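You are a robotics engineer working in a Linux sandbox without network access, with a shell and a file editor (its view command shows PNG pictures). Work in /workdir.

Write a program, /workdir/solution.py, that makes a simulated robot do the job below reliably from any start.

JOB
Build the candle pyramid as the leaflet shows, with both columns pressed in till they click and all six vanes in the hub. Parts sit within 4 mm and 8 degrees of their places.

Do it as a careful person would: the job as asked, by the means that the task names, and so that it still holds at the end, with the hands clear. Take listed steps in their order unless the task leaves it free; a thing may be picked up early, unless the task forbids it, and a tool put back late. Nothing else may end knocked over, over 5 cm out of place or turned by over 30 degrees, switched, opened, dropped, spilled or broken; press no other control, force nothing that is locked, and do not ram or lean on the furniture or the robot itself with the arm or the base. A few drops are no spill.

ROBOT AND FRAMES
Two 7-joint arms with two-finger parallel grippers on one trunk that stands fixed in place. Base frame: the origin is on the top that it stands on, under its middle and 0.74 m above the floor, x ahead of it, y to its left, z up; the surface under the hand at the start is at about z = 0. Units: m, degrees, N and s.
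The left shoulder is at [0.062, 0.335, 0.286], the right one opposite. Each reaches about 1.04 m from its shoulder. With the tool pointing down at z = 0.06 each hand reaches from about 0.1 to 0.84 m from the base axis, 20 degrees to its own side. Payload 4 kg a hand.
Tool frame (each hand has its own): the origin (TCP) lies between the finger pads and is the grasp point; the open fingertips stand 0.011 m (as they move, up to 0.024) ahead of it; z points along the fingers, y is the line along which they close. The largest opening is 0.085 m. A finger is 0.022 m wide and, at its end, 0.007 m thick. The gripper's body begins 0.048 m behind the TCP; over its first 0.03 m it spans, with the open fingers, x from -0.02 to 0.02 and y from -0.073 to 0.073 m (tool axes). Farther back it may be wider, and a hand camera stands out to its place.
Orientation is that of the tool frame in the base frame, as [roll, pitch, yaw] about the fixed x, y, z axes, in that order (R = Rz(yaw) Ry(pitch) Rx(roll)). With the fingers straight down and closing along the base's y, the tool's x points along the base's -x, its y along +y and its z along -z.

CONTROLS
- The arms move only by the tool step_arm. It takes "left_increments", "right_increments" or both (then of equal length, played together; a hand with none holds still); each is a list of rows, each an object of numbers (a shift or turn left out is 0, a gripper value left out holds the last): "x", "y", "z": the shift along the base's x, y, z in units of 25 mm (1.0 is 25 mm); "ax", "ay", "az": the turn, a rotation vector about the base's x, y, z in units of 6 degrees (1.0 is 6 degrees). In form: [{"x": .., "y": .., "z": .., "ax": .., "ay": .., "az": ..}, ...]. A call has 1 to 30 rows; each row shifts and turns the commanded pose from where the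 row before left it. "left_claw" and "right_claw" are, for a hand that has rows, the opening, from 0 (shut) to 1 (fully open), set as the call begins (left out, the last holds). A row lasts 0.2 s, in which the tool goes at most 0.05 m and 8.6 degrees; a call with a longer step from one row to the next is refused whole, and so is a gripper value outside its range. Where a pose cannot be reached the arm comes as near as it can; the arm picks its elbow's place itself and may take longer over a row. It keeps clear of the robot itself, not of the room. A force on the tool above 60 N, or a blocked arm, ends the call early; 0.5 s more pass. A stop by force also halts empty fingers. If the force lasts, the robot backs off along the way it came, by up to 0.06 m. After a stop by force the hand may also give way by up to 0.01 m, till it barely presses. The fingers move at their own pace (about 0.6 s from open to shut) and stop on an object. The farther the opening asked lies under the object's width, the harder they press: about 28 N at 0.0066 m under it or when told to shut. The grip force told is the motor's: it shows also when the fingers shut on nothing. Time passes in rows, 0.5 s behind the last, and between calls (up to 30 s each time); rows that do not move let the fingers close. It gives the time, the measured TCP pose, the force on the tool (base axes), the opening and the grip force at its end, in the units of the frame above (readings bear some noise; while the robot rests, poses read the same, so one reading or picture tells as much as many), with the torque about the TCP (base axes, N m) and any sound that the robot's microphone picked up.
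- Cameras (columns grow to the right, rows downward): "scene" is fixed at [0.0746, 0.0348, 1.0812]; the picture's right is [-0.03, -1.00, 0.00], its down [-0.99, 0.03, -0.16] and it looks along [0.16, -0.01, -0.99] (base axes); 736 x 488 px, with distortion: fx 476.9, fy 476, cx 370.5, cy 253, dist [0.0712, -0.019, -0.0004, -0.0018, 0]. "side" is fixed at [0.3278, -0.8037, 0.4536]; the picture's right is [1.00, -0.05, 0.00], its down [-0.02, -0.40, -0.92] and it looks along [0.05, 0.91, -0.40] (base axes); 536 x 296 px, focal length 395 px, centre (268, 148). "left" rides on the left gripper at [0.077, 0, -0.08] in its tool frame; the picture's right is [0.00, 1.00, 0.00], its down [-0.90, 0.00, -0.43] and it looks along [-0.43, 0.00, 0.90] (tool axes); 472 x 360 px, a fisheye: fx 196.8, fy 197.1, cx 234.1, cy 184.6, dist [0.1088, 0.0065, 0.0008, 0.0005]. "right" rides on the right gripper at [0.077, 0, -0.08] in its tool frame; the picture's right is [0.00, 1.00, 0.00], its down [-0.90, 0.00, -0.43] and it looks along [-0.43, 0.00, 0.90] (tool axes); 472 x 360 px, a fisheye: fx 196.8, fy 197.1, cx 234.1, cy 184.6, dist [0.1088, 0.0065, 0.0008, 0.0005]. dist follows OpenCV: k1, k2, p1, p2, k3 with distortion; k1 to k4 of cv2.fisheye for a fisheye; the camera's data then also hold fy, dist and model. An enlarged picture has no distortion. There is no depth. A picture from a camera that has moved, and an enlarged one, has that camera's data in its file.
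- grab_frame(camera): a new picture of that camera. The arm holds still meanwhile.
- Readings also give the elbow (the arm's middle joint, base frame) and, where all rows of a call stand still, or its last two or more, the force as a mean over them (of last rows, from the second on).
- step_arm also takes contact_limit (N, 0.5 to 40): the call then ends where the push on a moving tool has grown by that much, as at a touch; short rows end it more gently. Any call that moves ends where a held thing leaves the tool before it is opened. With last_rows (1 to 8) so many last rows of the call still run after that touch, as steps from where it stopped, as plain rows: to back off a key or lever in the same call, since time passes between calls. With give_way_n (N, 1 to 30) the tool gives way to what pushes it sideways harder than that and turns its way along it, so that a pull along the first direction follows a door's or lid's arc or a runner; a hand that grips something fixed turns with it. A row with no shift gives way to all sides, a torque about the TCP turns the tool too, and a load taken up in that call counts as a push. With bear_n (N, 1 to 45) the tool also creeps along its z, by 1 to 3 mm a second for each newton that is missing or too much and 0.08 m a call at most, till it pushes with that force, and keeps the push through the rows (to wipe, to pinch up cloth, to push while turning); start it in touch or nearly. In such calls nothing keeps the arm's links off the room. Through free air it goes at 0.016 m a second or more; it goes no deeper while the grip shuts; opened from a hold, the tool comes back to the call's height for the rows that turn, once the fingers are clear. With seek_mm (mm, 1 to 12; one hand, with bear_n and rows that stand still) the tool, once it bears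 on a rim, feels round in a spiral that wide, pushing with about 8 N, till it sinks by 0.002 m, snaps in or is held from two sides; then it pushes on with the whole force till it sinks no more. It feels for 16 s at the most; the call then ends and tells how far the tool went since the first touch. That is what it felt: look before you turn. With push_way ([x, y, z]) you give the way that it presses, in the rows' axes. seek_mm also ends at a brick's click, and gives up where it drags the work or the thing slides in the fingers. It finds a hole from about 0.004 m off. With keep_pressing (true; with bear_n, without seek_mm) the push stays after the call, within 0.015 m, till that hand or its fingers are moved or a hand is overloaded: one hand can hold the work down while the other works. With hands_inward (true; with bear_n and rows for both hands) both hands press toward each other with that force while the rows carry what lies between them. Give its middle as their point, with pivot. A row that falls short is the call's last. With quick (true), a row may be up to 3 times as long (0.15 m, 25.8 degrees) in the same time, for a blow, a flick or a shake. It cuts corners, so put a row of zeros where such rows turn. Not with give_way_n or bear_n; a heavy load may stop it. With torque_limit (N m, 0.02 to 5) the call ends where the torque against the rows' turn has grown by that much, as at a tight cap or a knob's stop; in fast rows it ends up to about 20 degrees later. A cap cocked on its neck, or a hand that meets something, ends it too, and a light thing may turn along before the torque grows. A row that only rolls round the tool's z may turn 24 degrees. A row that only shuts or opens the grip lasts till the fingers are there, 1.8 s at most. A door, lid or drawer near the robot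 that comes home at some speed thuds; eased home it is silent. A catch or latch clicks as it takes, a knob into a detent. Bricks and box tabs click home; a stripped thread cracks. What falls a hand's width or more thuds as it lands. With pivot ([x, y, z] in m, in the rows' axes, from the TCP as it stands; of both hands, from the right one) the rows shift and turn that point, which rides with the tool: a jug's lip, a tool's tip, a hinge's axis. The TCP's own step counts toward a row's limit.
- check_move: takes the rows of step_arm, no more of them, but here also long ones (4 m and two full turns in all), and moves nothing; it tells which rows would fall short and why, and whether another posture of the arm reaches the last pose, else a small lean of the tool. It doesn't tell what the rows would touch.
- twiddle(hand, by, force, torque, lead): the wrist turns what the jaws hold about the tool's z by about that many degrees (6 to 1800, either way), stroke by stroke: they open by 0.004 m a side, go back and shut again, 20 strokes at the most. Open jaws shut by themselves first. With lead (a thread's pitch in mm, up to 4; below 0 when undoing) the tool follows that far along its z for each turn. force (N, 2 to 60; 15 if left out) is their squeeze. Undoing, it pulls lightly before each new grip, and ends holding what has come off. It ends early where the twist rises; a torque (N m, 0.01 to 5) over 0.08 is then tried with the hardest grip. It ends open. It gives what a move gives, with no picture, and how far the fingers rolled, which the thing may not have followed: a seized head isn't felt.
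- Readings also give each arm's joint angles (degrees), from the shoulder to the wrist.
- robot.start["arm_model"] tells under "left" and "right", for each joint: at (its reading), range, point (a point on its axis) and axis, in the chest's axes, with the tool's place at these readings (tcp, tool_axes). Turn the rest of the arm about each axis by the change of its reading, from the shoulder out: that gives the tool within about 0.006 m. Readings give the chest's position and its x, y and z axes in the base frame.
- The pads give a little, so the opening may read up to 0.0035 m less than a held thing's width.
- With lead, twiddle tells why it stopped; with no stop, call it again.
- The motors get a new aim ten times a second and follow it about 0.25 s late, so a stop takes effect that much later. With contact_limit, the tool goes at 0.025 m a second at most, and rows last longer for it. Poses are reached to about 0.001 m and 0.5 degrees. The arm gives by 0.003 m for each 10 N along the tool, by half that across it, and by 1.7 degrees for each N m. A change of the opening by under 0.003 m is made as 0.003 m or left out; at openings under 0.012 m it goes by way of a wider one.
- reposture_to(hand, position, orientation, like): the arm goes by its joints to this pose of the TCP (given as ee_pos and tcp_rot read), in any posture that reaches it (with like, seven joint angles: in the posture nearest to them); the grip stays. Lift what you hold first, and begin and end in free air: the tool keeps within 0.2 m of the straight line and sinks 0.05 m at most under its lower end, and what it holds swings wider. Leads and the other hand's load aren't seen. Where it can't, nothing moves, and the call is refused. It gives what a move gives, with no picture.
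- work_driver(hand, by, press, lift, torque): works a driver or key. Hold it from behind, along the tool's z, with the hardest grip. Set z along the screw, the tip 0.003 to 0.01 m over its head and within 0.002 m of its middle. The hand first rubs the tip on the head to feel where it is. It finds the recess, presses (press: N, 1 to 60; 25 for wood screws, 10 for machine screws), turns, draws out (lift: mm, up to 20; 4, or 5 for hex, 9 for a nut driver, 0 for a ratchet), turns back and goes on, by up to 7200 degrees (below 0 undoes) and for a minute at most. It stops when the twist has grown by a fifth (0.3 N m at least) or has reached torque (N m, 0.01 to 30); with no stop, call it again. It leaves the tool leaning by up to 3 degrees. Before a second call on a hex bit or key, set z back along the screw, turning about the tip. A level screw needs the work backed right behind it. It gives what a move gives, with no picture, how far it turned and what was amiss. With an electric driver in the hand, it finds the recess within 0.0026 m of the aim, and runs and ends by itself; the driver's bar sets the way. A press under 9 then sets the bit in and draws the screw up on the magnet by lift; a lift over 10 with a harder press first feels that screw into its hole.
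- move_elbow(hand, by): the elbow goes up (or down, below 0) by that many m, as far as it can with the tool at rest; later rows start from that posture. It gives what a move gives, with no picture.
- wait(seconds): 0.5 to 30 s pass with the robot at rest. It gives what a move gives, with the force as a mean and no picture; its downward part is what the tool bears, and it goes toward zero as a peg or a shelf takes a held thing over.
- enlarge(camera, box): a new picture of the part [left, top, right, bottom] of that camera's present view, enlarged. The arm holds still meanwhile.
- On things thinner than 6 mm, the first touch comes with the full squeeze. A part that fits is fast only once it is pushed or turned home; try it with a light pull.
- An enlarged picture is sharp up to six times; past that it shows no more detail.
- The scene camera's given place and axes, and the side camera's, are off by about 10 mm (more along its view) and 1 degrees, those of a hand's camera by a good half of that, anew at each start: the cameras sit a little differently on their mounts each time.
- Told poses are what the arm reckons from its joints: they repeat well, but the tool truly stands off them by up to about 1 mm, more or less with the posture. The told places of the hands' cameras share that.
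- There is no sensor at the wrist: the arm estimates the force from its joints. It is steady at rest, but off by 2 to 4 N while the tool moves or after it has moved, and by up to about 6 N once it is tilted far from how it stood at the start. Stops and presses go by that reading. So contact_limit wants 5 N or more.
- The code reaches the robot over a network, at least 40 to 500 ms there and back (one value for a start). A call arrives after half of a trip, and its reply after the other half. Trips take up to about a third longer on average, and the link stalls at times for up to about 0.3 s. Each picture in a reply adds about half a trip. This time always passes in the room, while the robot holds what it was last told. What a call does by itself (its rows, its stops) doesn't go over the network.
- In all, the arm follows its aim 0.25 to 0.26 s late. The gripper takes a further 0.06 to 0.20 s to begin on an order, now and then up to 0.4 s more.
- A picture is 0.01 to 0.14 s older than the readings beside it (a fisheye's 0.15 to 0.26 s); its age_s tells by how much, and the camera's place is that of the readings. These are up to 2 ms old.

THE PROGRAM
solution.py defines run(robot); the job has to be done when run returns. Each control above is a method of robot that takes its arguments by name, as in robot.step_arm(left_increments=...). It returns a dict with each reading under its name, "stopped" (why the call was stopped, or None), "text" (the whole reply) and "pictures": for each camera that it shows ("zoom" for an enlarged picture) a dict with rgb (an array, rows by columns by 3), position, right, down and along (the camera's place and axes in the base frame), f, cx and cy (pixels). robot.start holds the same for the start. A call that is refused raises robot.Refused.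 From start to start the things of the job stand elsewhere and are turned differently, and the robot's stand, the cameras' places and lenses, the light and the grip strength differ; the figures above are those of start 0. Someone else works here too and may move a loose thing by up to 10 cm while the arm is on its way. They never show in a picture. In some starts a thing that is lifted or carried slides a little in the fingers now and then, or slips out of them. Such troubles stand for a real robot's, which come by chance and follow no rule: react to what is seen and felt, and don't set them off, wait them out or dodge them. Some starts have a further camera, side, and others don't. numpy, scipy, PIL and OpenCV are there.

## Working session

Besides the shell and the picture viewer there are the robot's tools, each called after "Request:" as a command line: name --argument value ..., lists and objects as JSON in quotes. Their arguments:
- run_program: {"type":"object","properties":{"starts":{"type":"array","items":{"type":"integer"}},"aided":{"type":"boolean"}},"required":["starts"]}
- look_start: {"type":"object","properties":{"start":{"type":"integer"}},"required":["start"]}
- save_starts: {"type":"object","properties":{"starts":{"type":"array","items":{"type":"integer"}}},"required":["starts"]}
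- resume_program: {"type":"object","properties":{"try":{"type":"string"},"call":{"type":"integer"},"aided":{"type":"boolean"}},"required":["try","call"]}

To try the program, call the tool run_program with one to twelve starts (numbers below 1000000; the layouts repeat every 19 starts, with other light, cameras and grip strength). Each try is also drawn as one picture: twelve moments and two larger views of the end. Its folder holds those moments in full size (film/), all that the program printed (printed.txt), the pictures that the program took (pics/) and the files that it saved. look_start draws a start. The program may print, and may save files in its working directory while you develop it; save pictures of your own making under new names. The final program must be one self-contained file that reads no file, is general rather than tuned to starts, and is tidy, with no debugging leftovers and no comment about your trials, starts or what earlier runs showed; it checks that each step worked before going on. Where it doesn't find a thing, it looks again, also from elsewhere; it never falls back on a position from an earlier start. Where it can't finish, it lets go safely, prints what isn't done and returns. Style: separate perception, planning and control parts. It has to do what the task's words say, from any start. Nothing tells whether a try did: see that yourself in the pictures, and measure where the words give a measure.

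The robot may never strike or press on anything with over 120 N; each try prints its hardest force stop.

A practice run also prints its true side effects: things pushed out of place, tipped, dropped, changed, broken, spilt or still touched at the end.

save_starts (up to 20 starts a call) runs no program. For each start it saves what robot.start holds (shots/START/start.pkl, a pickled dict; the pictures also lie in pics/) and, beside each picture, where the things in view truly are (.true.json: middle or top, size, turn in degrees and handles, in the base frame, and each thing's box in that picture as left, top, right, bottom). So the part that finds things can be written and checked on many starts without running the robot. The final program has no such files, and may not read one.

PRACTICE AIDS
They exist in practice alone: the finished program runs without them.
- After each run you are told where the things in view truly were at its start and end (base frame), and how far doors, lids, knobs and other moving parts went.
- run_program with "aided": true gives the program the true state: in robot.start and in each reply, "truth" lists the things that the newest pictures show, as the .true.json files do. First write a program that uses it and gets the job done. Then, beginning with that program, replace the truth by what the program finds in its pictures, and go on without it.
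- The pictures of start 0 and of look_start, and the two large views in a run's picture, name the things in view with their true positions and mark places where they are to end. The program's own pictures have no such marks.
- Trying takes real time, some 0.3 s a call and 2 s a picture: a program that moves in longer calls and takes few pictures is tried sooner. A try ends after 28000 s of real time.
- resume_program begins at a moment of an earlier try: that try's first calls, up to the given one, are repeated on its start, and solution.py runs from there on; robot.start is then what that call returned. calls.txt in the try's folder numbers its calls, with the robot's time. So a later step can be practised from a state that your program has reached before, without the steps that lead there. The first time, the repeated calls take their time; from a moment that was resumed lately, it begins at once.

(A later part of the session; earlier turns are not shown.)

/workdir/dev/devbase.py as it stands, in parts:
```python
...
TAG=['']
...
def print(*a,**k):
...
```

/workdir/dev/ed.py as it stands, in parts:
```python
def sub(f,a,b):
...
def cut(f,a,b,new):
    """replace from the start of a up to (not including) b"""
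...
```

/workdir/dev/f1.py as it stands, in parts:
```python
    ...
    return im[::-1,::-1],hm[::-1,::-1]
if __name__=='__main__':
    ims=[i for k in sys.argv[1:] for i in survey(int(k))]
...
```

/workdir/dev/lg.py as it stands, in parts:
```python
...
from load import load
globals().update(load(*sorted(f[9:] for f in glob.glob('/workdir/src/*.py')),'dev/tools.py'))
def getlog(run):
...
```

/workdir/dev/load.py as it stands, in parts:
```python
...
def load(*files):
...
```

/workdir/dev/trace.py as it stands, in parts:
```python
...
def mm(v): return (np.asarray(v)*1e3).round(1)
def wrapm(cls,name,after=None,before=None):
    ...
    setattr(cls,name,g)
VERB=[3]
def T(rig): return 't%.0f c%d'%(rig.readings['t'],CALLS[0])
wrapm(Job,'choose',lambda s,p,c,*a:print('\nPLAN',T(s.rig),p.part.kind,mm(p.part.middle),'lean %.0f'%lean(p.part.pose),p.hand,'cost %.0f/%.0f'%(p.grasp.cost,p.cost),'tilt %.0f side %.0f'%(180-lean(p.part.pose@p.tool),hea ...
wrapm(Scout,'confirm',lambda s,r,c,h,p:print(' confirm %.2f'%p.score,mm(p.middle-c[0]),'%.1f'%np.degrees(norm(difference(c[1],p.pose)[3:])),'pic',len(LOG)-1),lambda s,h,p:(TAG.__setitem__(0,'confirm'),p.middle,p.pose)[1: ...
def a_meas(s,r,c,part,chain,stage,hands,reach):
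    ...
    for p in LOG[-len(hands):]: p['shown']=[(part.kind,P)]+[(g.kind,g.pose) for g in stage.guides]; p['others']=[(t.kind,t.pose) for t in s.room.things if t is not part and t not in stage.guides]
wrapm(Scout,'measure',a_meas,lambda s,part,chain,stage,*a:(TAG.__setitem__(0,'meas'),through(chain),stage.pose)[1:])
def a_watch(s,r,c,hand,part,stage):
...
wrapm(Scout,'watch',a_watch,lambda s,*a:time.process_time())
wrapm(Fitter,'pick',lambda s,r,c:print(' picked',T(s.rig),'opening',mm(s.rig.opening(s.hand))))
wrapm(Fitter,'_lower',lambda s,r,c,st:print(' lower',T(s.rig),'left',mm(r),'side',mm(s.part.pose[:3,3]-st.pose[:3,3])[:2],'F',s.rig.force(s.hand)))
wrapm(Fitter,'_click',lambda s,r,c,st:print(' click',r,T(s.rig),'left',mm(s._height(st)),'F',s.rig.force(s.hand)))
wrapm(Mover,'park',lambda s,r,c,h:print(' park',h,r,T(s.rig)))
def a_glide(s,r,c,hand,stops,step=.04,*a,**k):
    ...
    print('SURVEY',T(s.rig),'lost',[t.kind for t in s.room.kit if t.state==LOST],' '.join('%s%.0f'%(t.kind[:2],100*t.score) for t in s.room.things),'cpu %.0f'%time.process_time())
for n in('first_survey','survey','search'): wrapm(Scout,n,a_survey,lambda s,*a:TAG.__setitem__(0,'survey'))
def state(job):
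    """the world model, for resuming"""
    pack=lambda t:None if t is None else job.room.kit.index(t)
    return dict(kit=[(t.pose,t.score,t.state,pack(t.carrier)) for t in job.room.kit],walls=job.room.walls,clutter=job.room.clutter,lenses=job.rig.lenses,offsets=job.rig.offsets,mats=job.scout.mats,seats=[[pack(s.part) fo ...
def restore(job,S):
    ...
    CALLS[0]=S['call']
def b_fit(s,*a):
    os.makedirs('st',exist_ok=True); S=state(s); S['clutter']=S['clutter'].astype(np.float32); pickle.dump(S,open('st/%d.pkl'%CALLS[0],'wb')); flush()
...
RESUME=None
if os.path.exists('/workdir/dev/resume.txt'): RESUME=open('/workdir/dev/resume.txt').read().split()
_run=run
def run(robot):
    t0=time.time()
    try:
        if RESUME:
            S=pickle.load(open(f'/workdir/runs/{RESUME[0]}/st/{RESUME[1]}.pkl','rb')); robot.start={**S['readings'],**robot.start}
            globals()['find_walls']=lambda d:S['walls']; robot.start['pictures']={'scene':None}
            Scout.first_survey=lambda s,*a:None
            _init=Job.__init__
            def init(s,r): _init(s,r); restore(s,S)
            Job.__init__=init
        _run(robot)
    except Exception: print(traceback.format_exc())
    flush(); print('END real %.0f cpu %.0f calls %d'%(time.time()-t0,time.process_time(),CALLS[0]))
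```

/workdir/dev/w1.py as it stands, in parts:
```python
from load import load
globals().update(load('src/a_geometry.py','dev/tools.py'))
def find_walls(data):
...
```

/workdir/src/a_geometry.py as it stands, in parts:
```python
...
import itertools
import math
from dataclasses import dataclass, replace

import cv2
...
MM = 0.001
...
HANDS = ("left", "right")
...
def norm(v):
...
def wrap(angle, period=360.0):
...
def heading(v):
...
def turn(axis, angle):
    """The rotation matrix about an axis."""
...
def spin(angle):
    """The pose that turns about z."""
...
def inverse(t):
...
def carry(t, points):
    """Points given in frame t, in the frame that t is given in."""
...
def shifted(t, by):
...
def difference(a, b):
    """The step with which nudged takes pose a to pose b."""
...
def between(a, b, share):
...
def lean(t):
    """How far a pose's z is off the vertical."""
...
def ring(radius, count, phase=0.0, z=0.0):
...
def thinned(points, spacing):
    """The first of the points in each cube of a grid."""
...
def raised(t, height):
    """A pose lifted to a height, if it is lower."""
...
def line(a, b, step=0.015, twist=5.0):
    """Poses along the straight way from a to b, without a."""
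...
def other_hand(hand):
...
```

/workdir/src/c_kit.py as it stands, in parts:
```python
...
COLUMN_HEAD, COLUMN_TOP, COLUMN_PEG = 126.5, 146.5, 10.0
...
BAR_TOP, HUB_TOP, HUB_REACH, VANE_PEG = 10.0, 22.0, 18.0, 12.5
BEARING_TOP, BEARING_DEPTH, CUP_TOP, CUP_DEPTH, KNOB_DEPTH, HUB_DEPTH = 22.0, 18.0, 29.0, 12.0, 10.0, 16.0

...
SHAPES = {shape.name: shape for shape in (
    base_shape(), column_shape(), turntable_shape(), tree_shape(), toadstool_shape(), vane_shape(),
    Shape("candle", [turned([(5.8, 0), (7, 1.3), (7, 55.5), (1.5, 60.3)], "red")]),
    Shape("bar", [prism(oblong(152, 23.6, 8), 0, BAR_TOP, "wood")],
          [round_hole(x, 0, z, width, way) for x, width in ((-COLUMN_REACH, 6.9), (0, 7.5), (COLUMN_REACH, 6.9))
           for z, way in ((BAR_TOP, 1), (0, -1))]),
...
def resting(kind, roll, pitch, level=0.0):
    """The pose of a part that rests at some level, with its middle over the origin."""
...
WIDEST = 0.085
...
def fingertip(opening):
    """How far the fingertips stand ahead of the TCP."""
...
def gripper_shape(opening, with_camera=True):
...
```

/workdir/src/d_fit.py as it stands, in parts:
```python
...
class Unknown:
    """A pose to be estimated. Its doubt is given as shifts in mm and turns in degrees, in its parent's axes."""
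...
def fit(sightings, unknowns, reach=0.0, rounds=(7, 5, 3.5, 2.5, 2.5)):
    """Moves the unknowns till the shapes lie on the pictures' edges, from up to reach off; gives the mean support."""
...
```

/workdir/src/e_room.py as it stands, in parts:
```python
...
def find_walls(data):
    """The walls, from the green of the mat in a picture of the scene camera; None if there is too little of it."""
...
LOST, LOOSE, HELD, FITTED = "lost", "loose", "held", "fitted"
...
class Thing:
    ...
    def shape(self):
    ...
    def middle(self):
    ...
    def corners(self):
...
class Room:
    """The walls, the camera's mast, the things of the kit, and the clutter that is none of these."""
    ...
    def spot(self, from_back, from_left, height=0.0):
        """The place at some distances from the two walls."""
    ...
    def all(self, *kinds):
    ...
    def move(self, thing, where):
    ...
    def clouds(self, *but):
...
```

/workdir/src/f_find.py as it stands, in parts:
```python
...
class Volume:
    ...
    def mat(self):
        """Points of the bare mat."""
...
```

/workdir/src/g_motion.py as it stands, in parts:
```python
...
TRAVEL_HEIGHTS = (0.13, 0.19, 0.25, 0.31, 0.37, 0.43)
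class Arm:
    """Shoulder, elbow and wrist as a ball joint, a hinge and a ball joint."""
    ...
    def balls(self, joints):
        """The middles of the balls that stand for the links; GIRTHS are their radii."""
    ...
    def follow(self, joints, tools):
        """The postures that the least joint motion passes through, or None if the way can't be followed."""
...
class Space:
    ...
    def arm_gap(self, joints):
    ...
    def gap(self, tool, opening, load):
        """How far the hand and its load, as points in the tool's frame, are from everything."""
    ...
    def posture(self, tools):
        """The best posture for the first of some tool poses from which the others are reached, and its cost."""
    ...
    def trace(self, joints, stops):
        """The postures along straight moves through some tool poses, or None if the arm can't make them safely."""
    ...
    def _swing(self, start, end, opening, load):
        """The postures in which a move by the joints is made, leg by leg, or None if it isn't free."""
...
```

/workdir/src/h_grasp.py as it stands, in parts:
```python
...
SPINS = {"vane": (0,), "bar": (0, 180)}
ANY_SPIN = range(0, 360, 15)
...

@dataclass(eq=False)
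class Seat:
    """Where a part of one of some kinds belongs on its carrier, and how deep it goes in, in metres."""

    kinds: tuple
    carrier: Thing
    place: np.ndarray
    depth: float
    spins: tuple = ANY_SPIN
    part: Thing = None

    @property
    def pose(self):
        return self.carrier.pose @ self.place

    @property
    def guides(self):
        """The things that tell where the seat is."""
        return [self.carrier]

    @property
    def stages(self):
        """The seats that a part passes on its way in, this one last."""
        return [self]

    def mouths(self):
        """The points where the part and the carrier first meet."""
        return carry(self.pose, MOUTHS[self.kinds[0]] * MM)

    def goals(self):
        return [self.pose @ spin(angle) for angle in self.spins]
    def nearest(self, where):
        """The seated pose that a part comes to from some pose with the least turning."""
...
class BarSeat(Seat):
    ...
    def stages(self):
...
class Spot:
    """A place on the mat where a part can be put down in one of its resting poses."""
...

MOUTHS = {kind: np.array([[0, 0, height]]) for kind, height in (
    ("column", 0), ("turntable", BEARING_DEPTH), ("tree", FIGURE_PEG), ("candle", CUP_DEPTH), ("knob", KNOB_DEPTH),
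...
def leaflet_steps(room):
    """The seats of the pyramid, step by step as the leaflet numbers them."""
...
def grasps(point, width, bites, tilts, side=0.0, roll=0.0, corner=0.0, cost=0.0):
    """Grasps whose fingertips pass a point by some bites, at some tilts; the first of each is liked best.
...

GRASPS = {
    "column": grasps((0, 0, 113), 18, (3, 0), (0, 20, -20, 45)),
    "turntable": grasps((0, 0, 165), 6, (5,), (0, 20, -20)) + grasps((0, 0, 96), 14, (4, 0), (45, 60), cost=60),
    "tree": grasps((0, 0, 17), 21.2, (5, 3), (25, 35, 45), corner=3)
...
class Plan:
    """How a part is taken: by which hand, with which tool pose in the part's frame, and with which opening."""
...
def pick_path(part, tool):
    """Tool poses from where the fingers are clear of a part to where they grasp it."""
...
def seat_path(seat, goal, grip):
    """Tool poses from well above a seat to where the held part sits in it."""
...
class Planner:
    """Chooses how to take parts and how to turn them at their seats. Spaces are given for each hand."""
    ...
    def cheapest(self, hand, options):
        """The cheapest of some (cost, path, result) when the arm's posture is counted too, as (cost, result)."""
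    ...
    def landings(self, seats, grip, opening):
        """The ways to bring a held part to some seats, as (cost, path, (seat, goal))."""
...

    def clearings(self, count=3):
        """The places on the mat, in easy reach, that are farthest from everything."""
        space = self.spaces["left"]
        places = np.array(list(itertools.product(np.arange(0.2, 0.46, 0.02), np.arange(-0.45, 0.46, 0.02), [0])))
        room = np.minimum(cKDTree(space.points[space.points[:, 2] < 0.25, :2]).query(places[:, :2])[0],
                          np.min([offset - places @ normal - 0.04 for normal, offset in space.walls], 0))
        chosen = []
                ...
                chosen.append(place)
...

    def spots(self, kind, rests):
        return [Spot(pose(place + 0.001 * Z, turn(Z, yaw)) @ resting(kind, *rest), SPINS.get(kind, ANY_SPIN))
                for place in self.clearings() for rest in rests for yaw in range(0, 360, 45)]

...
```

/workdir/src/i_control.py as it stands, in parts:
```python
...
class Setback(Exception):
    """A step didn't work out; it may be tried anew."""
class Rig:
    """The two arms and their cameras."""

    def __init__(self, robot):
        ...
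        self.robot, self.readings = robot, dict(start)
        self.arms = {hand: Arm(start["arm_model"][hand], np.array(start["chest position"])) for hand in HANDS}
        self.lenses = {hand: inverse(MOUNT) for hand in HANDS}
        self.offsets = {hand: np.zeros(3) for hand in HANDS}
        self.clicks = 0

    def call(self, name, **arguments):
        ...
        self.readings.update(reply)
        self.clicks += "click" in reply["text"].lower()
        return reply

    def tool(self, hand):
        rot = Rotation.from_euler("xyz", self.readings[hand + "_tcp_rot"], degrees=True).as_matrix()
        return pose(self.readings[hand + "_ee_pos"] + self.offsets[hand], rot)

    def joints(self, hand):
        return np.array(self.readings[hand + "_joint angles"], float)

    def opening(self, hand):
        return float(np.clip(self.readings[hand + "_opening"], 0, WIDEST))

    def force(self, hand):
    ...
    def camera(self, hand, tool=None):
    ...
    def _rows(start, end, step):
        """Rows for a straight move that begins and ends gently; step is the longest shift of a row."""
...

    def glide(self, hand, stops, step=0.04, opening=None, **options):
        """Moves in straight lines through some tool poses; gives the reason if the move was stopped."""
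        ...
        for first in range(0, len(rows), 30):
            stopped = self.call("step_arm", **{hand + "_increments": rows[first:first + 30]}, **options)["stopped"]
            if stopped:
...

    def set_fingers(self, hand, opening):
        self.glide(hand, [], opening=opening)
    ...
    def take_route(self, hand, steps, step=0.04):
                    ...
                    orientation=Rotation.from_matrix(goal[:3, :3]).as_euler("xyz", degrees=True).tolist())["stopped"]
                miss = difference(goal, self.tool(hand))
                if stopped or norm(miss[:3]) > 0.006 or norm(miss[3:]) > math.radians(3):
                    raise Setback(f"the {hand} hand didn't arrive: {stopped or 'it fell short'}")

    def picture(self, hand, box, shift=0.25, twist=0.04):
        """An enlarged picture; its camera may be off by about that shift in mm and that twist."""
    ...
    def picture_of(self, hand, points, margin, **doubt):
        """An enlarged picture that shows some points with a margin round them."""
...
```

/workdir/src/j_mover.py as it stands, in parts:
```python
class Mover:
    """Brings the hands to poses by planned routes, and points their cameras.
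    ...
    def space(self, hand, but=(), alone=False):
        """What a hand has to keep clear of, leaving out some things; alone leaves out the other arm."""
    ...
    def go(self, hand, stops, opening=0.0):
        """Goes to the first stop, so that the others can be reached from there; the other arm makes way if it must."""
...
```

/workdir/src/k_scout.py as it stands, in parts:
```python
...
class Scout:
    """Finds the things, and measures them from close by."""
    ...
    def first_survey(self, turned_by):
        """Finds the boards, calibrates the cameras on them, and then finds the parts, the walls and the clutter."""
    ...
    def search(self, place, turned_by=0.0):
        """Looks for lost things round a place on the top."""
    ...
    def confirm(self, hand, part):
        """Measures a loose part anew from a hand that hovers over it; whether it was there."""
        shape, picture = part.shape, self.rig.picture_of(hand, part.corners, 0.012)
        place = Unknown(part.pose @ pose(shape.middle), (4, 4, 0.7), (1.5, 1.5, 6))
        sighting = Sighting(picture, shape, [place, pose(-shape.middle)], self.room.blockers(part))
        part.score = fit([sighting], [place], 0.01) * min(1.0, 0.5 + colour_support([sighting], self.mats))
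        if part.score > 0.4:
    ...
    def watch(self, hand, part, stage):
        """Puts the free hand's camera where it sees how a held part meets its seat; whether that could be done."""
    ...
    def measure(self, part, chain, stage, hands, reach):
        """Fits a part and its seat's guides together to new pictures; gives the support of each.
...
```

```bash
cd /workdir && cat > /tmp/e.py <<'EOF'
import sys; sys.path.insert(0,'/workdir/dev')
from ed import *
sub('src/c_kit.py','22.0, 18.0, 29.0, 12.0, 10.0, 16.0','22.0, 18.0, 29.0, 13.0, 10.0, 16.0')
# ---- rig
f='src/i_control.py'
sub(f,'''    """The two arms and their cameras."""
''','''    """The two arms and their cameras. An aim is the pose that an arm was last told to keep."""
''')
sub(f,'''        self.clicks = 0
''','''        self.aims = {hand: self.tool(hand) for hand in HANDS}
        self.clicks = 0
''')
sub(f,'''        self.clicks += "click" in reply["text"].lower()
''','''        self.clicks += bool(re.search("heard:.*(snap|click)", reply["text"]))
''')
sub('src/a_geometry.py','import math\n','import math\nimport re\n')
cut(f,'    def glide(','    def set_fingers','''    def _play(self, hand, stops, step, **options):
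        poses = [self.aims[hand], *stops]
        rows = [row for a, b in zip(poses, poses[1:]) for row in self._rows(a, b, step)] + [{}]
        for first in range(0, len(rows), 30):
            stopped = self.call("step_arm", **{hand + "_increments": rows[first:first + 30]}, **options)["stopped"]
            if stopped:
                self.aims[hand] = self.tool(hand)
                return stopped
        self.aims[hand] = poses[-1]
        return None

    def _off(self, hand, goal, distance, angle):
        miss = difference(goal, self.tool(hand))
        return norm(miss[:3]) > distance or math.degrees(norm(miss[3:])) > angle

    def glide(self, hand, stops, step=0.04, opening=None, **options):
        """Moves in straight lines through some tool poses; gives the reason if the move was stopped.

        The arm scatters round its aim, so a single reading mends the aim only in part.
        """
        if opening is not None:
            options[hand + "_claw"] = float(np.clip(opening / WIDEST, 0, 1))
        stopped = self._play(hand, stops, step, **options)
        if stops:
            share = 1.0 if self._off(hand, self.aims[hand], 1.5 * MM, 1.0) else 0.35
            self.aims[hand] = between(self.aims[hand], self.tool(hand), share)
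        return stopped

    def settle(self, hand, goal, step=0.012, within=MM):
        """Goes to a pose nearby, again and again till it is hit well enough."""
        for _ in range(3):
            stopped = self.glide(hand, [goal], step)
            if stopped:
                raise Setback(f"the {hand} hand was stopped: {stopped}")
            if not self._off(hand, goal, within, 1.0):
                return
        if self._off(hand, goal, within + 0.002, 3.0):
            raise Setback(f"the {hand} hand fell short")

    def press(self, hand, goal):
        """Aims at a pose that the tool may not reach, which makes the arm push, and lets off where the tool got to."""
        self._play(hand, [goal], 0.0012)
        lag = (self.tool(hand)[2, 3] - self.aims[hand][2, 3]) * Z
        if lag[2] > 0.6 * MM:
            self._play(hand, [shifted(self.aims[hand], lag)], 0.003)

''')
sub(f,'''                miss = difference(goal, self.tool(hand))
                if stopped or norm(miss[:3]) > 0.006 or norm(miss[3:]) > math.radians(3):
''','''                if not straight:
                    self.aims[hand] = self.tool(hand)
                if stopped or self._off(hand, goal, 0.006, 3.0):
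''')
# ---- seats
f='src/h_grasp.py'
sub(f,'''    part: Thing = None

    @property
    def pose(self):
        return self.carrier.pose @ self.place
''','''    part: Thing = None
    firm = True

    @property
    def pose(self):
        return self.carrier.pose @ self.place

    @property
    def lookout(self):
        """The shift at which a held part doesn't hide the seat from its own hand's camera."""
        return np.zeros(3)
''')
sub(f,'''    @property
    def guides(self):
        return [*self.columns, self.turntable]
''','''    @property
    def lookout(self):
        return 0.035 * self.pose[:3, 1]

    @property
    def firm(self):
        return not self.on_shaft

    @property
    def guides(self):
        return [*self.columns, self.turntable]
''')
cut(f,'@dataclass(eq=False)\nclass Spot','MOUTHS =','''class Spot(Seat):
    """A place on the mat where a part can be put down in one of its resting poses."""

    def __init__(self, kind, place):
        super().__init__((kind,), None, place, 0.0, SPINS.get(kind, ANY_SPIN))

    @property
    def pose(self):
        return self.place

    @property
    def guides(self):
        return []

    def mouths(self):
        return carry(self.pose, SHAPES[self.kinds[0]].middle[None])


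''')
sub(f,'''[Spot(pose(place + 0.001 * Z, turn(Z, yaw)) @ resting(kind, *rest), SPINS.get(kind, ANY_SPIN))''','''[Spot(kind, pose(place + 0.001 * Z, turn(Z, yaw)) @ resting(kind, *rest))''')
sub(f,'''GRASPS = {
    "column": grasps((0, 0, 113), 18, (3, 0), (0, 20, -20, 45)),
    "turntable": grasps((0, 0, 165), 6, (5,), (0, 20, -20))''','''PIN_GRASP, = grasps((0, 0, COLUMN_HEAD), 6, (-1.5,), (0,))
SHAFT_GRASP, = grasps((0, 0, 165), 6, (5,), (0,))
GRASPS = {
    "column": [PIN_GRASP] + grasps((0, 0, 113), 18, (3, 0), (45, 20, -20, 0), cost=150),
    "turntable": [SHAFT_GRASP] + grasps((0, 0, 165), 6, (5,), (20, -20), cost=16)
   ''')
sub(f,'''    def clearings(self''','''    def hold(self, part, grasp):
        """The best plan to take hold of a part with some grasp; None if there is none."""
        picks = self.picks(part, grasp)
        cost, pick, hand = min(((*self.cheapest(hand, picks), hand) for hand in HANDS), key=lambda entry: entry[0])
        return pick and Plan(part, hand, grasp, *pick, cost)

    def clearings(self''')
# ---- scout
f='src/k_scout.py'
sub(f,'''self.rig.picture_of(hand, part.corners, 0.012)
        place = Unknown(part.pose @ pose(shape.middle), (4, 4, 0.7), (1.5, 1.5, 6))''','''self.rig.picture_of(hand, part.corners, 0.012, shift=(0.2, 0.2, 5))
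        place = Unknown(part.pose @ pose(shape.middle), (2, 2, 0.7), (1.5, 1.5, 6))''')
sub(f,'fit([sighting], [place], 0.01)','fit([sighting], [place, picture.wobble], 0.01)')
EOF
python3 /tmp/e.py && cat > src/l_fitter.py <<'EOF'


# ======================================================================================================================
# Control 3: taking a part and fitting it
# ======================================================================================================================

class Fitter:
    """One hand's work with one part, as a plan has it. The grip is the part's pose in the tool's frame."""

    GENTLE_PUSH, CLICK_PUSHES = 0.003, (0.008, 0.013, 0.018)

    def __init__(self, scout, plan):
        self.rig, self.room, self.mover, self.scout = scout.rig, scout.room, scout.mover, scout
        self.plan, self.hand, self.part, self.grip = plan, plan.hand, plan.part, plan.grip
        self.watchers, self.clicked = [plan.hand], False

    @property
    def tool(self):
        return self.rig.tool(self.hand)

    @property
    def holds(self):
        return -0.004 < self.rig.opening(self.hand) - self.plan.grasp.width < 0.003

    def _follow(self):
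        """Keeps the part's pose with the hand, as long as it is in the fingers."""
        if not self.holds:
            raise Setback(f"the {self.part.kind} isn't in the fingers")
        self.room.move(self.part, self.tool @ self.grip)
        self.mover.loads[self.hand] = carry(self.grip, thinned(self.part.shape.skin, 0.003))

    def grasp(self, twist=0.0):
        """Hovers over the part, looks at it again and grasps it, in a posture that can twist it."""
        rig, hand, part, plan = self.rig, self.hand, self.part, self.plan
        path = pick_path(part, part.pose @ plan.tool)
        self.mover.go(hand, [path[0], path[-1], *[part.pose @ spin(twist) @ plan.tool][:bool(twist)]], plan.opening)
        rig.set_fingers(hand, plan.opening)
        for _ in range(3):
            if not self.scout.confirm(hand, part):
                raise Setback(f"the {part.kind} isn't where it was")
            planned, path = path, pick_path(part, part.pose @ plan.tool)
            rig.settle(hand, path[0], within=2 * MM)
            if norm(planned[-1][:3, 3] - path[-1][:3, 3]) < 0.003:
                break
        for limit in (9, 12):
            if not rig.glide(hand, [path[2]], 0.005, contact_limit=limit):
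                break
        else:
            rig.glide(hand, [path[0]], 0.01)
            raise Setback(f"the fingers met something on their way to the {part.kind}")
        rig.settle(hand, path[3], 0.003, 0.8 * MM)
        rig.set_fingers(hand, 0)

    def twist(self, angle):
        """Turns a part that can spin in its seat."""
        rig, hand, part = self.rig, self.hand, self.part
        self.grasp(angle)
        if self.holds:
            rig.glide(hand, [part.pose @ spin(angle) @ inverse(part.pose) @ rig.aims[hand]], 0.012)
            self.room.move(part, part.pose @ spin(angle))
        self._draw_off()

    def pick(self):
        self.grasp()
        self.part.state = HELD
        self._follow()
        self.rig.glide(self.hand, [shifted(self.tool, 0.03 * Z)], 0.006)
        self._follow()

    def _measure(self, stage, reach):
        """Measures how the part lies in the fingers, and where its seat is; whether both were seen."""
        self._follow()
        pads = pose((fingertip(self.plan.grasp.width) - 0.006) * Z)
        slip = Unknown(pads, (2, 0.3, 2), (1, 5, 1.5))
        chain = [self.tool, slip, inverse(pads) @ self.grip]
        own, guides = self.scout.measure(self.part, chain, stage, self.watchers, reach)
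        if own > 0.35:
            self.grip = slip.value @ inverse(pads) @ self.grip
        self._follow()
        return own > 0.35 and guides > 0.35

    def _tool_at(self, stage, height):
        """The tool's pose when the part stands that high over its seat."""
        return stage.nearest(self.part.pose) @ pose(height * Z) @ inverse(self.grip)

    def _height(self, stage):
        """How high the held part stands over its seat."""
        self._follow()
        return carry(inverse(stage.pose), self.part.pose[:3, 3])[2]

    def bring(self, seats):
        """Takes the held part over the best of some seats, and gives that seat."""
        hand, planner = self.hand, self.mover.planner()
        _, landing = planner.cheapest(hand, planner.landings(seats, self.grip, self.plan.grasp.release))
        if landing is None:
            raise Setback(f"the {self.part.kind} can't be brought to its place as it is held")
        seat, goal = landing
        path = seat_path(seat, goal, self.grip)
        self.mover.go(hand, [shifted(path[0], seat.lookout), path[0], path[-1]])
        self.watchers = [hand]
        self._measure(seat.stages[0], 0.012)
        return seat

    def _line_up(self, stage):
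        """Brings the part just over the mouth of its seat, by what both cameras see."""
        rig, hand = self.rig, self.hand
        rig.settle(hand, self._tool_at(stage, stage.depth + 0.012), within=2 * MM)
        self._follow()
        self.mover.claims[hand] = [self._tool_at(stage, height) for height in (0, stage.depth + 0.07)]
        self.watchers = [hand, other_hand(hand)][:1 + self.scout.watch(hand, self.part, stage)]
        self.mover.claims[hand] = []
        for look, reach in enumerate((0.006, 0.002, 0.002, 0.002)):
            if not self._measure(stage, reach):
                raise Setback(f"the {self.part.kind} and its seat weren't seen well")
            goal = self._tool_at(stage, stage.depth + 0.003)
            miss = goal[:3, 3] - rig.aims[hand][:3, 3]
            rig.settle(hand, goal, 0.004, 1.5 * MM)
            if look and norm(miss[:2]) < 0.9 * MM:
                break

    def _enter(self, stage):
        """Dips the part into the mouth of its seat; where it lands on the rim, looks again and tries beside it."""
        for aside in (np.zeros(3), np.zeros(3), *ring(1.1 * MM, 5)[[0, 2, 4, 1, 3]]):
            over, under = (shifted(self._tool_at(stage, stage.depth + height), aside) for height in (0.002, -0.003))
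            self.rig.glide(self.hand, [over], 0.002)
            self.rig.press(self.hand, under)
            if self._height(stage) < stage.depth - 1.5 * MM:
                return
            self.rig.glide(self.hand, [over], 0.002)
            self._measure(stage, 0.002)
        raise Setback(f"the {self.part.kind} didn't go in")

    def _sink(self, stage, push):
        """Aims straight down, past the seat by some push; how far the part has stayed over it."""
        self.rig.press(self.hand, shifted(self.rig.aims[self.hand], -(self._height(stage) + push) * stage.pose[:3, 2]))
        return self._height(stage)

    def insert(self, seat):
        """Puts the part in, a little at a time so that it can't be forced, and presses it home."""
        clicks = self.rig.clicks
        for stage in seat.stages:
            self._line_up(stage)
            self._enter(stage)
            while (height := self._height(stage)) > 0.002:
                if self._sink(stage, min(0.0, 0.004 - height)) > height - 0.8 * MM:
                    break
        self._sink(seat, self.GENTLE_PUSH - max(0.0, self._height(seat) - 0.002))
        for push in self.CLICK_PUSHES if self.plan.grasp is PIN_GRASP and self._height(seat) < 0.004 else ():
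            if self.rig.clicks == clicks:
                self._sink(seat, push - self._height(seat))
        self.clicked = self.rig.clicks > clicks

    def set_down(self, spot):
        """Lowers the part onto the mat."""
        goal = spot.nearest(self.part.pose) @ inverse(self.grip)
        self.rig.settle(self.hand, shifted(goal, 0.012 * Z), within=2 * MM)
        self.rig.glide(self.hand, [goal], 0.002, contact_limit=8)

    def _draw_off(self):
        """Opens the fingers and draws them up till they are clear of the part."""
        rig, hand = self.rig, self.hand
        rig.set_fingers(hand, max(self.plan.grasp.release, rig.opening(hand) + 0.004))
        tips = carry(self.tool, gripper_shape(rig.opening(hand)).corners)[:, 2].min()
        rig.glide(hand, [shifted(self.tool, max(0.01, self.part.corners[:, 2].max() + 0.02 - tips) * Z)], 0.008)

    def let_go(self):
        self.mover.loads[self.hand], self.part.state = None, LOOSE if self.holds else LOST
        self._draw_off()

    def check(self, seat):
        """Looks whether the part sits in its seat, and books it there if it does."""
        part = self.part
        part.pose = seat.nearest(part.pose) if self.clicked else part.pose
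        place = Unknown(part.pose, 1.5, (3, 3, 4))
        own, _ = self.scout.measure(part, [place], seat, self.watchers, 0.003)
        part.pose, part.state = place.value, LOOSE if own > 0.4 else LOST
        off = difference(seat.nearest(part.pose), part.pose)
        if part.state == LOST or norm(off[:3]) > 0.03 or math.degrees(norm(off[3:])) > 6:
            raise Setback(f"the {part.kind} doesn't sit in its seat")
        if part.kind == "column" and not self.clicked:
            raise Setback("the column hasn't clicked")
        part.state, part.carrier, seat.part = FITTED, seat.carrier, part
EOF
cat > src/m_job.py <<'EOF'


# ======================================================================================================================
# The job
# ======================================================================================================================

class Job:
    """Goes through the leaflet's steps."""

    def __init__(self, robot):
        self.rig = Rig(robot)
        self.room = Room(find_walls(robot.start["pictures"]["scene"]))
        self.mover = Mover(self.rig, self.room)
        self.scout = Scout(self.rig, self.room, self.mover)
        self.steps = leaflet_steps(self.room)

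    def choose(self, seats, ways=(Planner.transfer, Planner.shift)):
        """A plan for one of the parts that belong in some seats: to fit it, or else to put it down better."""
        parts = sorted((part for part in self.room.all(*seats[0].kinds) if part.state == LOOSE), key=lambda p: -lean(p.pose))
        plans = (way(self.mover.planner(part), part, seats) for way in ways for part in parts)
        return next(filter(None, plans), None)

    def present(self, seats):
        """Turns the turntable till one of some seats on it stands well clear of both columns; gives that seat."""
        turntable, options = seats[0].carrier, []
        home, columns = turntable.pose, heading(turntable.carrier.pose[:3, 0])
        for side in (columns + 90, columns - 90):
            angle, seat = min(((wrap(side - heading(s.pose[:3, 3] - home[:3, 3])), s) for s in seats), key=lambda e: abs(e[0]))
            angle *= abs(angle) > 12
            self.room.move(turntable, home @ spin(angle))
            plan = self.choose([seat], [Planner.transfer])
            self.room.move(turntable, home)
            options.append(((plan.cost if plan else 1000) + 25 * bool(angle) + 0.1 * abs(angle), angle, seat))
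        _, angle, seat = min(options, key=lambda option: option[0])
        plan = angle and self.mover.planner(turntable).hold(turntable, SHAFT_GRASP)
        if plan:
            Fitter(self.scout, plan).twist(angle)
        return seat

    def fit_one(self, seats):
        if "tree" in seats[0].kinds:
            seats = [self.present(seats)]
        plan = self.choose(seats)
        if plan is None:
            raise Setback(f"no {' or '.join(seats[0].kinds)} can be taken")
        fitter = Fitter(self.scout, plan)
        fitter.pick()
        if isinstance(plan.seat, Spot):
            fitter.set_down(fitter.bring([plan.seat]))
            fitter.let_go()
        else:
            seat = fitter.bring(seats)
            fitter.insert(seat)
            fitter.let_go()
            fitter.check(seat)

    def build(self):
        for seats in self.steps:
            while open_seats := [seat for seat in seats if seat.part is None]:
                self.fit_one(open_seats)


def run(robot):
    job = Job(robot)
    job.scout.first_survey(0)
    job.build()
EOF
cat > /tmp/e.py <<'EOF'
import sys; sys.path.insert(0,'/workdir/dev')
from ed import *
f='dev/trace.py'
cut(f,"wrapm(Job,'choose'","wrapm(Scout,'confirm'",'''CPU=[0]
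def a_plan(s,r,c,scout,p):
    print('\\nPLAN',T(s.rig),p.part.kind,mm(p.part.middle),'lean %.0f'%lean(p.part.pose),p.hand,type(p.seat).__name__,'cost %.0f/%.0f'%(p.grasp.cost,p.cost),'tilt %.0f side %.0f'%(180-lean(p.part.pose@p.tool),heading((p.part.pose@p.tool)[:3,0])),'cpu %.0f'%time.process_time())
wrapm(Fitter,'__init__',a_plan)
''')
cut(f,"wrapm(Fitter,'_lower'","wrapm(Mover,'park'",'''def a_press(s,r,c,hand,goal): print('  press',T(s),'asked',mm(goal[2,3]-c[2,3]),'got',mm(s.tool(hand)[:3,3]-c[:3,3]),'F',s.force(hand))
wrapm(Rig,'press',a_press,lambda s,hand,goal:s.tool(hand))
wrapm(Fitter,'_enter',lambda s,r,c,st:print(' entered',T(s.rig),'off',mm(s.part.pose[:3,3]-st.pose[:3,3])))
wrapm(Fitter,'insert',lambda s,r,c,st:print(' inserted',T(s.rig),'clicked',s.clicked,'off',mm(s.part.pose[:3,3]-st.pose[:3,3]),'F',s.rig.force(s.hand)))
''')
sub(f,'VERB=[3]','VERB=[2]')
EOF
python3 /tmp/e.py
cat > dev/sim.py <<'EOF'
"""offline kinematic stand-in: python3 sim.py RUN CALL  (perception is taken as perfect)"""
import os,sys; os.environ['OPENBLAS_NUM_THREADS']='1'
import pickle,glob,time,traceback
src=''.join(open(f).read() for f in sorted(glob.glob('/workdir/src/*.py')))
open('/tmp/simsrc.py','w').write(src); exec(compile(src,'/tmp/simsrc.py','exec'))
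np.set_printoptions(precision=3,suppress=True,linewidth=220)
LOG=[None]*4; CALLS=[0]; TAG=['']
def dd(a,b): return (difference(a,b)*[1e3,1e3,1e3,57.3,57.3,57.3]).round(2)
WIDTH={}
class Fake:
    class Refused(Exception): pass
    def __init__(s,S):
        s.start=dict(S['readings']); s.start['pictures']={'scene':None}
        s.r={k:v for k,v in s.start.items() if k not in('pictures','arm_model')}; s.r['text']=''; s.r['stopped']=None
        s.arm={h:Arm(s.start['arm_model'][h],np.array(s.start['chest position'])) for h in HANDS}
    def set(s,h,q,T):
        s.r[h+'_joint angles']=q; s.r[h+'_ee_pos']=T[:3,3]; s.r[h+'_tcp_rot']=Rotation.from_matrix(T[:3,:3]).as_euler('xyz',degrees=True)
    def step_arm(s,**a):
        CALLS[0]+=1; s.r['text']=''
        for h in HANDS:
            if h+'_increments' in a:
                T=pose(s.r[h+'_ee_pos'],Rotation.from_euler('xyz',s.r[h+'_tcp_rot'],degrees=True).as_matrix()); Ts=[]
                for r in a[h+'_increments']:
                    N=pose(T[:3,3]+.025*np.array([r.get(k,0) for k in 'xyz']),Rotation.from_rotvec([6*r.get(k,0) for k in('ax','ay','az')],degrees=True).as_matrix()@T[:3,:3]); Ts+=line(T,N); T=N; s.r['t']+=.2
                q=s.arm[h].follow(np.array(s.r[h+'_joint angles']),Ts)
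                if q is None: print('  !! cannot follow',h,np.round(s.r[h+'_joint angles'])); s.r['t']+=.7; return dict(s.r,stopped='blocked')
                s.set(h,q[-1],T)
                if h+'_claw' in a: s.r[h+'_opening']=a[h+'_claw']*.085 or WIDTH[h]
        s.r['t']+=.7; return dict(s.r)
    def reposture_to(s,hand,position,orientation,like):
        CALLS[0]+=1; s.r['t']+=1+np.abs(np.array(like)-s.r[hand+'_joint angles']).max()/20; s.set(hand,np.array(like),s.arm[hand].tool(np.array(like))); return dict(s.r)
Scout.confirm=lambda s,h,p:True
Scout.measure=lambda s,*a:(1.,1.)
for n in('first_survey','survey','search','inspect'): setattr(Scout,n,lambda s,*a:None)
def sink(s,stage,push):
    s.rig.press(s.hand,shifted(s.rig.aims[s.hand],-(s._height(stage)+min(push,0))*stage.pose[:3,2])); s.rig.clicks+=push>.004; return s._height(stage)
Fitter._sink=sink
_fi=Fitter.__init__
def fi(s,scout,plan): _fi(s,scout,plan); WIDTH[plan.hand]=plan.grasp.width
Fitter.__init__=fi
t=open('/workdir/dev/trace.py').read()
t=t[:t.index('def b_fit')]
t='\n'.join(l for l in t.split('\n') if not l.startswith(("wrapm(Scout,'confirm'","wrapm(Scout,'measure'","wrapm(Rig,'press'","wrapm(Fitter,'_enter'","wrapm(Fitter,'insert'","wrapm(Fitter,'pick'","for n in('first_s")))
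exec(t)
def make(run,call=None):
    fs=sorted(glob.glob(f'/workdir/runs/{run}*/st/*.pkl'),key=lambda f:int(os.path.basename(f)[:-4]))
    S=pickle.load(open(fs[0] if call is None else [f for f in fs if f.endswith(f'/{call}.pkl')][0],'rb'))
    globals()['find_walls']=lambda d:S['walls']
    job=Job(Fake(S)); restore(job,S); job.rig.aims={h:job.rig.tool(h) for h in HANDS}; return job
if __name__=='__main__':
    job=make(*sys.argv[1:]); job.build(); print('END t %.0f cpu %.0f'%(job.rig.readings['t'],time.process_time()))
EOF
cd dev && python3 sim.py 012_start0 479 2>&1 | grep -v '^$'
```

```text
PLAN t771 c479 bar [484.3   8.    5.1] lean 5 right BarSeat cost 30/124 tilt 13 side 85 cpu 1
 watch False t791 c488 side 72 (own 91) elev -7 dist 0.31 cpu 4.6
 watch False t802 c495 side 72 (own 91) elev -0 dist 0.30 cpu 5.1
PLAN t820 c506 knob [ 158.9 -200.5    8.4] lean 0 left Seat cost 0/70 tilt 0 side -53 cpu 12
 park right True t824 c507
Traceback (most recent call last):
  File "/workdir/dev/sim.py", line 51, in <module>
    job=make(*sys.argv[1:]); job.build(); print('END t %.0f cpu %.0f'%(job.rig.readings['t'],time.process_time()))
                             ~~~~~~~~~^^
  File "/tmp/simsrc.py", line 2296, in build
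    self.fit_one(open_seats)
    ~~~~~~~~~~~~^^^^^^^^^^^^
  File "/tmp/simsrc.py", line 2283, in fit_one
    fitter.pick()
    ~~~~~~~~~~~^^
  File "/tmp/simsrc.py", line 2118, in pick
    self.grasp()
    ~~~~~~~~~~^^
  File "/tmp/simsrc.py", line 2090, in grasp
    self.mover.go(hand, [path[0], path[-1], *[part.pose @ spin(twist) @ plan.tool][:bool(twist)]], plan.opening)
    ~~~~~~~~~~~~~^^^^^^^^^^^^^^^^^^^^^^^^^^^^^^^^^^^^^^^^^^^^^^^^^^^^^^^^^^^^^^^^^^^^^^^^^^^^^^^^^^^^^^^^^^^^^^^
  File "/tmp/simsrc.py", line 1885, in go
    raise Setback(f"the {hand} hand found no free way")
Setback: the left hand found no free way
```

```bash
cd /workdir/dev && cat > dbg.py <<'EOF'
"""drawing and route diagnosis for sim"""
def draw(job,out='/workdir/view/a.png',extra=()):
    ims=[]
    pts=[(np.vstack([p for p,_ in job.room.clouds()]),(120,120,120))]
    for ax,(i,j,sx,sy,ox,oy) in {'top':(1,0,-1,-1,450,520),'back':(1,2,-1,-1,450,520)}.items():
        im=np.full((600,900,3),255,np.uint8); S=600
        P=lambda p:(int(ox+sx*S*p[i]),int(oy+sy*S*p[j]))
        for q,c in pts:
            for p in q[::2]: cv2.circle(im,P(p),0,c,-1)
        for h,c in zip(HANDS,((200,0,0),(0,0,200))):
            for b,r in zip(job.rig.arms[h].balls(job.rig.joints(h)),Arm.GIRTHS): cv2.circle(im,P(b),int(r*S),c,1)
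            for p in carry(job.rig.tool(h),gripper_shape(job.rig.opening(h)).skin): cv2.circle(im,P(p),0,c,-1)
        for T_ in extra:
            for p in carry(T_,gripper_shape(.02).skin): cv2.circle(im,P(p),0,(0,160,0),-1)
        ims.append(im)
    cv2.imwrite(out,np.hstack(ims))
def why(job,hand,stops,opening=0):
    m=job.mover; sp=m.space(hand); load=m.loads[hand]; span=max(job.rig.opening(hand),opening); here=sp.arm.tool(sp.joints)
    print('joints',sp.joints.round(),'arm gap',mm(sp.arm_gap(sp.joints)),'hand gap',mm(sp.gap(here,span,load)),'stops',[mm(sp.gap(t,span,load)) for t in stops],'posture',sp.posture(stops))
    for h in TRAVEL_HEIGHTS:
        a,b=raised(here,h),raised(stops[0],h); r=sp.trace(sp.joints,[a]); p=sp.posture([b,*stops])[0]
        print(h,'rise',r is not None,mm(min(sp.gap(t,span,load) for t in line(here,a))),'drop',mm(min(sp.gap(t,span,load) for t in line(stops[0],b))),'post',None if p is None else p.round(),'trace',p is not None and sp.trace(p,stops) is not None,'swing',r is not None and p is not None and bool(sp._swing(r[-1],p,span,load)))
EOF
cat > d1.py <<'EOF'
import sys; sys.argv=sys.argv[:1]; __name__='x'; exec(open('sim.py').read()); exec(open('dbg.py').read())
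job=make('012_start0',479)
_tr=Mover._try_route
def tr(s,hand,stops,opening=0.):
    r=_tr(s,hand,stops,opening)
    if not r: why(job,hand,stops,opening); draw(job,extra=stops); sys.exit()
    return r
Mover._try_route=tr
job.build()
EOF
python3 d1.py
```

```text
Traceback (most recent call last):
  File "/workdir/dev/d1.py", line 1, in <module>
    import sys; sys.argv=sys.argv[:1]; __name__='x'; exec(open('sim.py').read()); exec(open('dbg.py').read())
                                                     ~~~~^^^^^^^^^^^^^^^^^^^^^^^
  File "<string>", line 5, in <module>
  File "/tmp/simsrc.py", line 690, in <module>
    @dataclass(eq=False)
     ~~~~~~~~~^^^^^^^^^^
AttributeError: 'NoneType' object has no attribute '__dict__'. Did you mean: '__dir__'?
```

View /workdir/view/a.png

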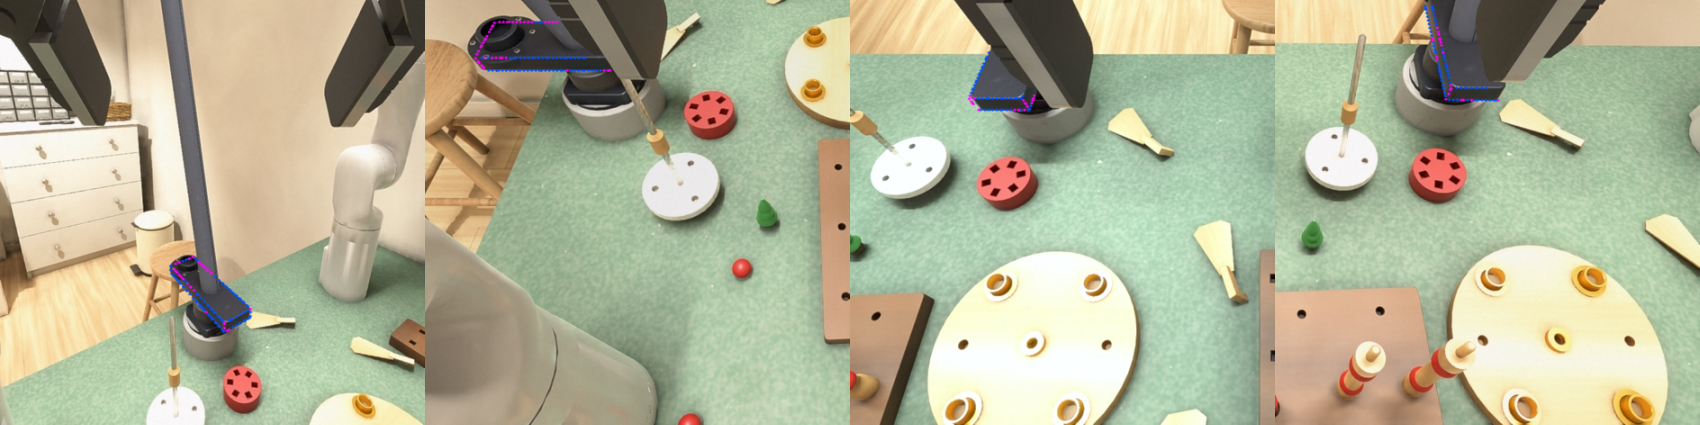

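```bash
cd /workdir/dev && sed -i "1s/.*/from sim import *; import sim; exec(open('dbg.py').read())/" d1.py && python3 d1.py
```

```text
PLAN t771 c479 bar [484.3   8.    5.1] lean 5 right BarSeat cost 30/124 tilt 13 side 85 cpu 1
joints [  3.  37.  24. 115. -58.  81. -21.] arm gap 43.2 hand gap 30.0 stops [np.float64(30.0)] posture (array([ 97.209,  37.834, -15.776,  90.087,  52.449, 106.893,  35.145]), np.float64(51.8501244912627))
0.13 rise True 30.0 drop 30.0 post [ 97.  38. -16.  90.  52. 107.  35.] trace True swing False
0.19 rise True 30.0 drop 30.0 post [ 97.  38. -16.  90.  52. 107.  35.] trace True swing False
0.25 rise True 30.0 drop 30.0 post [ 97.  38. -16.  90.  52. 107.  35.] trace True swing False
0.31 rise True 30.0 drop 30.0 post [ 97.  37. -16.  90.  53. 107.  36.] trace True swing False
0.37 rise True 30.0 drop 30.0 post None trace False swing False
0.43 rise True 30.0 drop 30.0 post None trace False swing False
```

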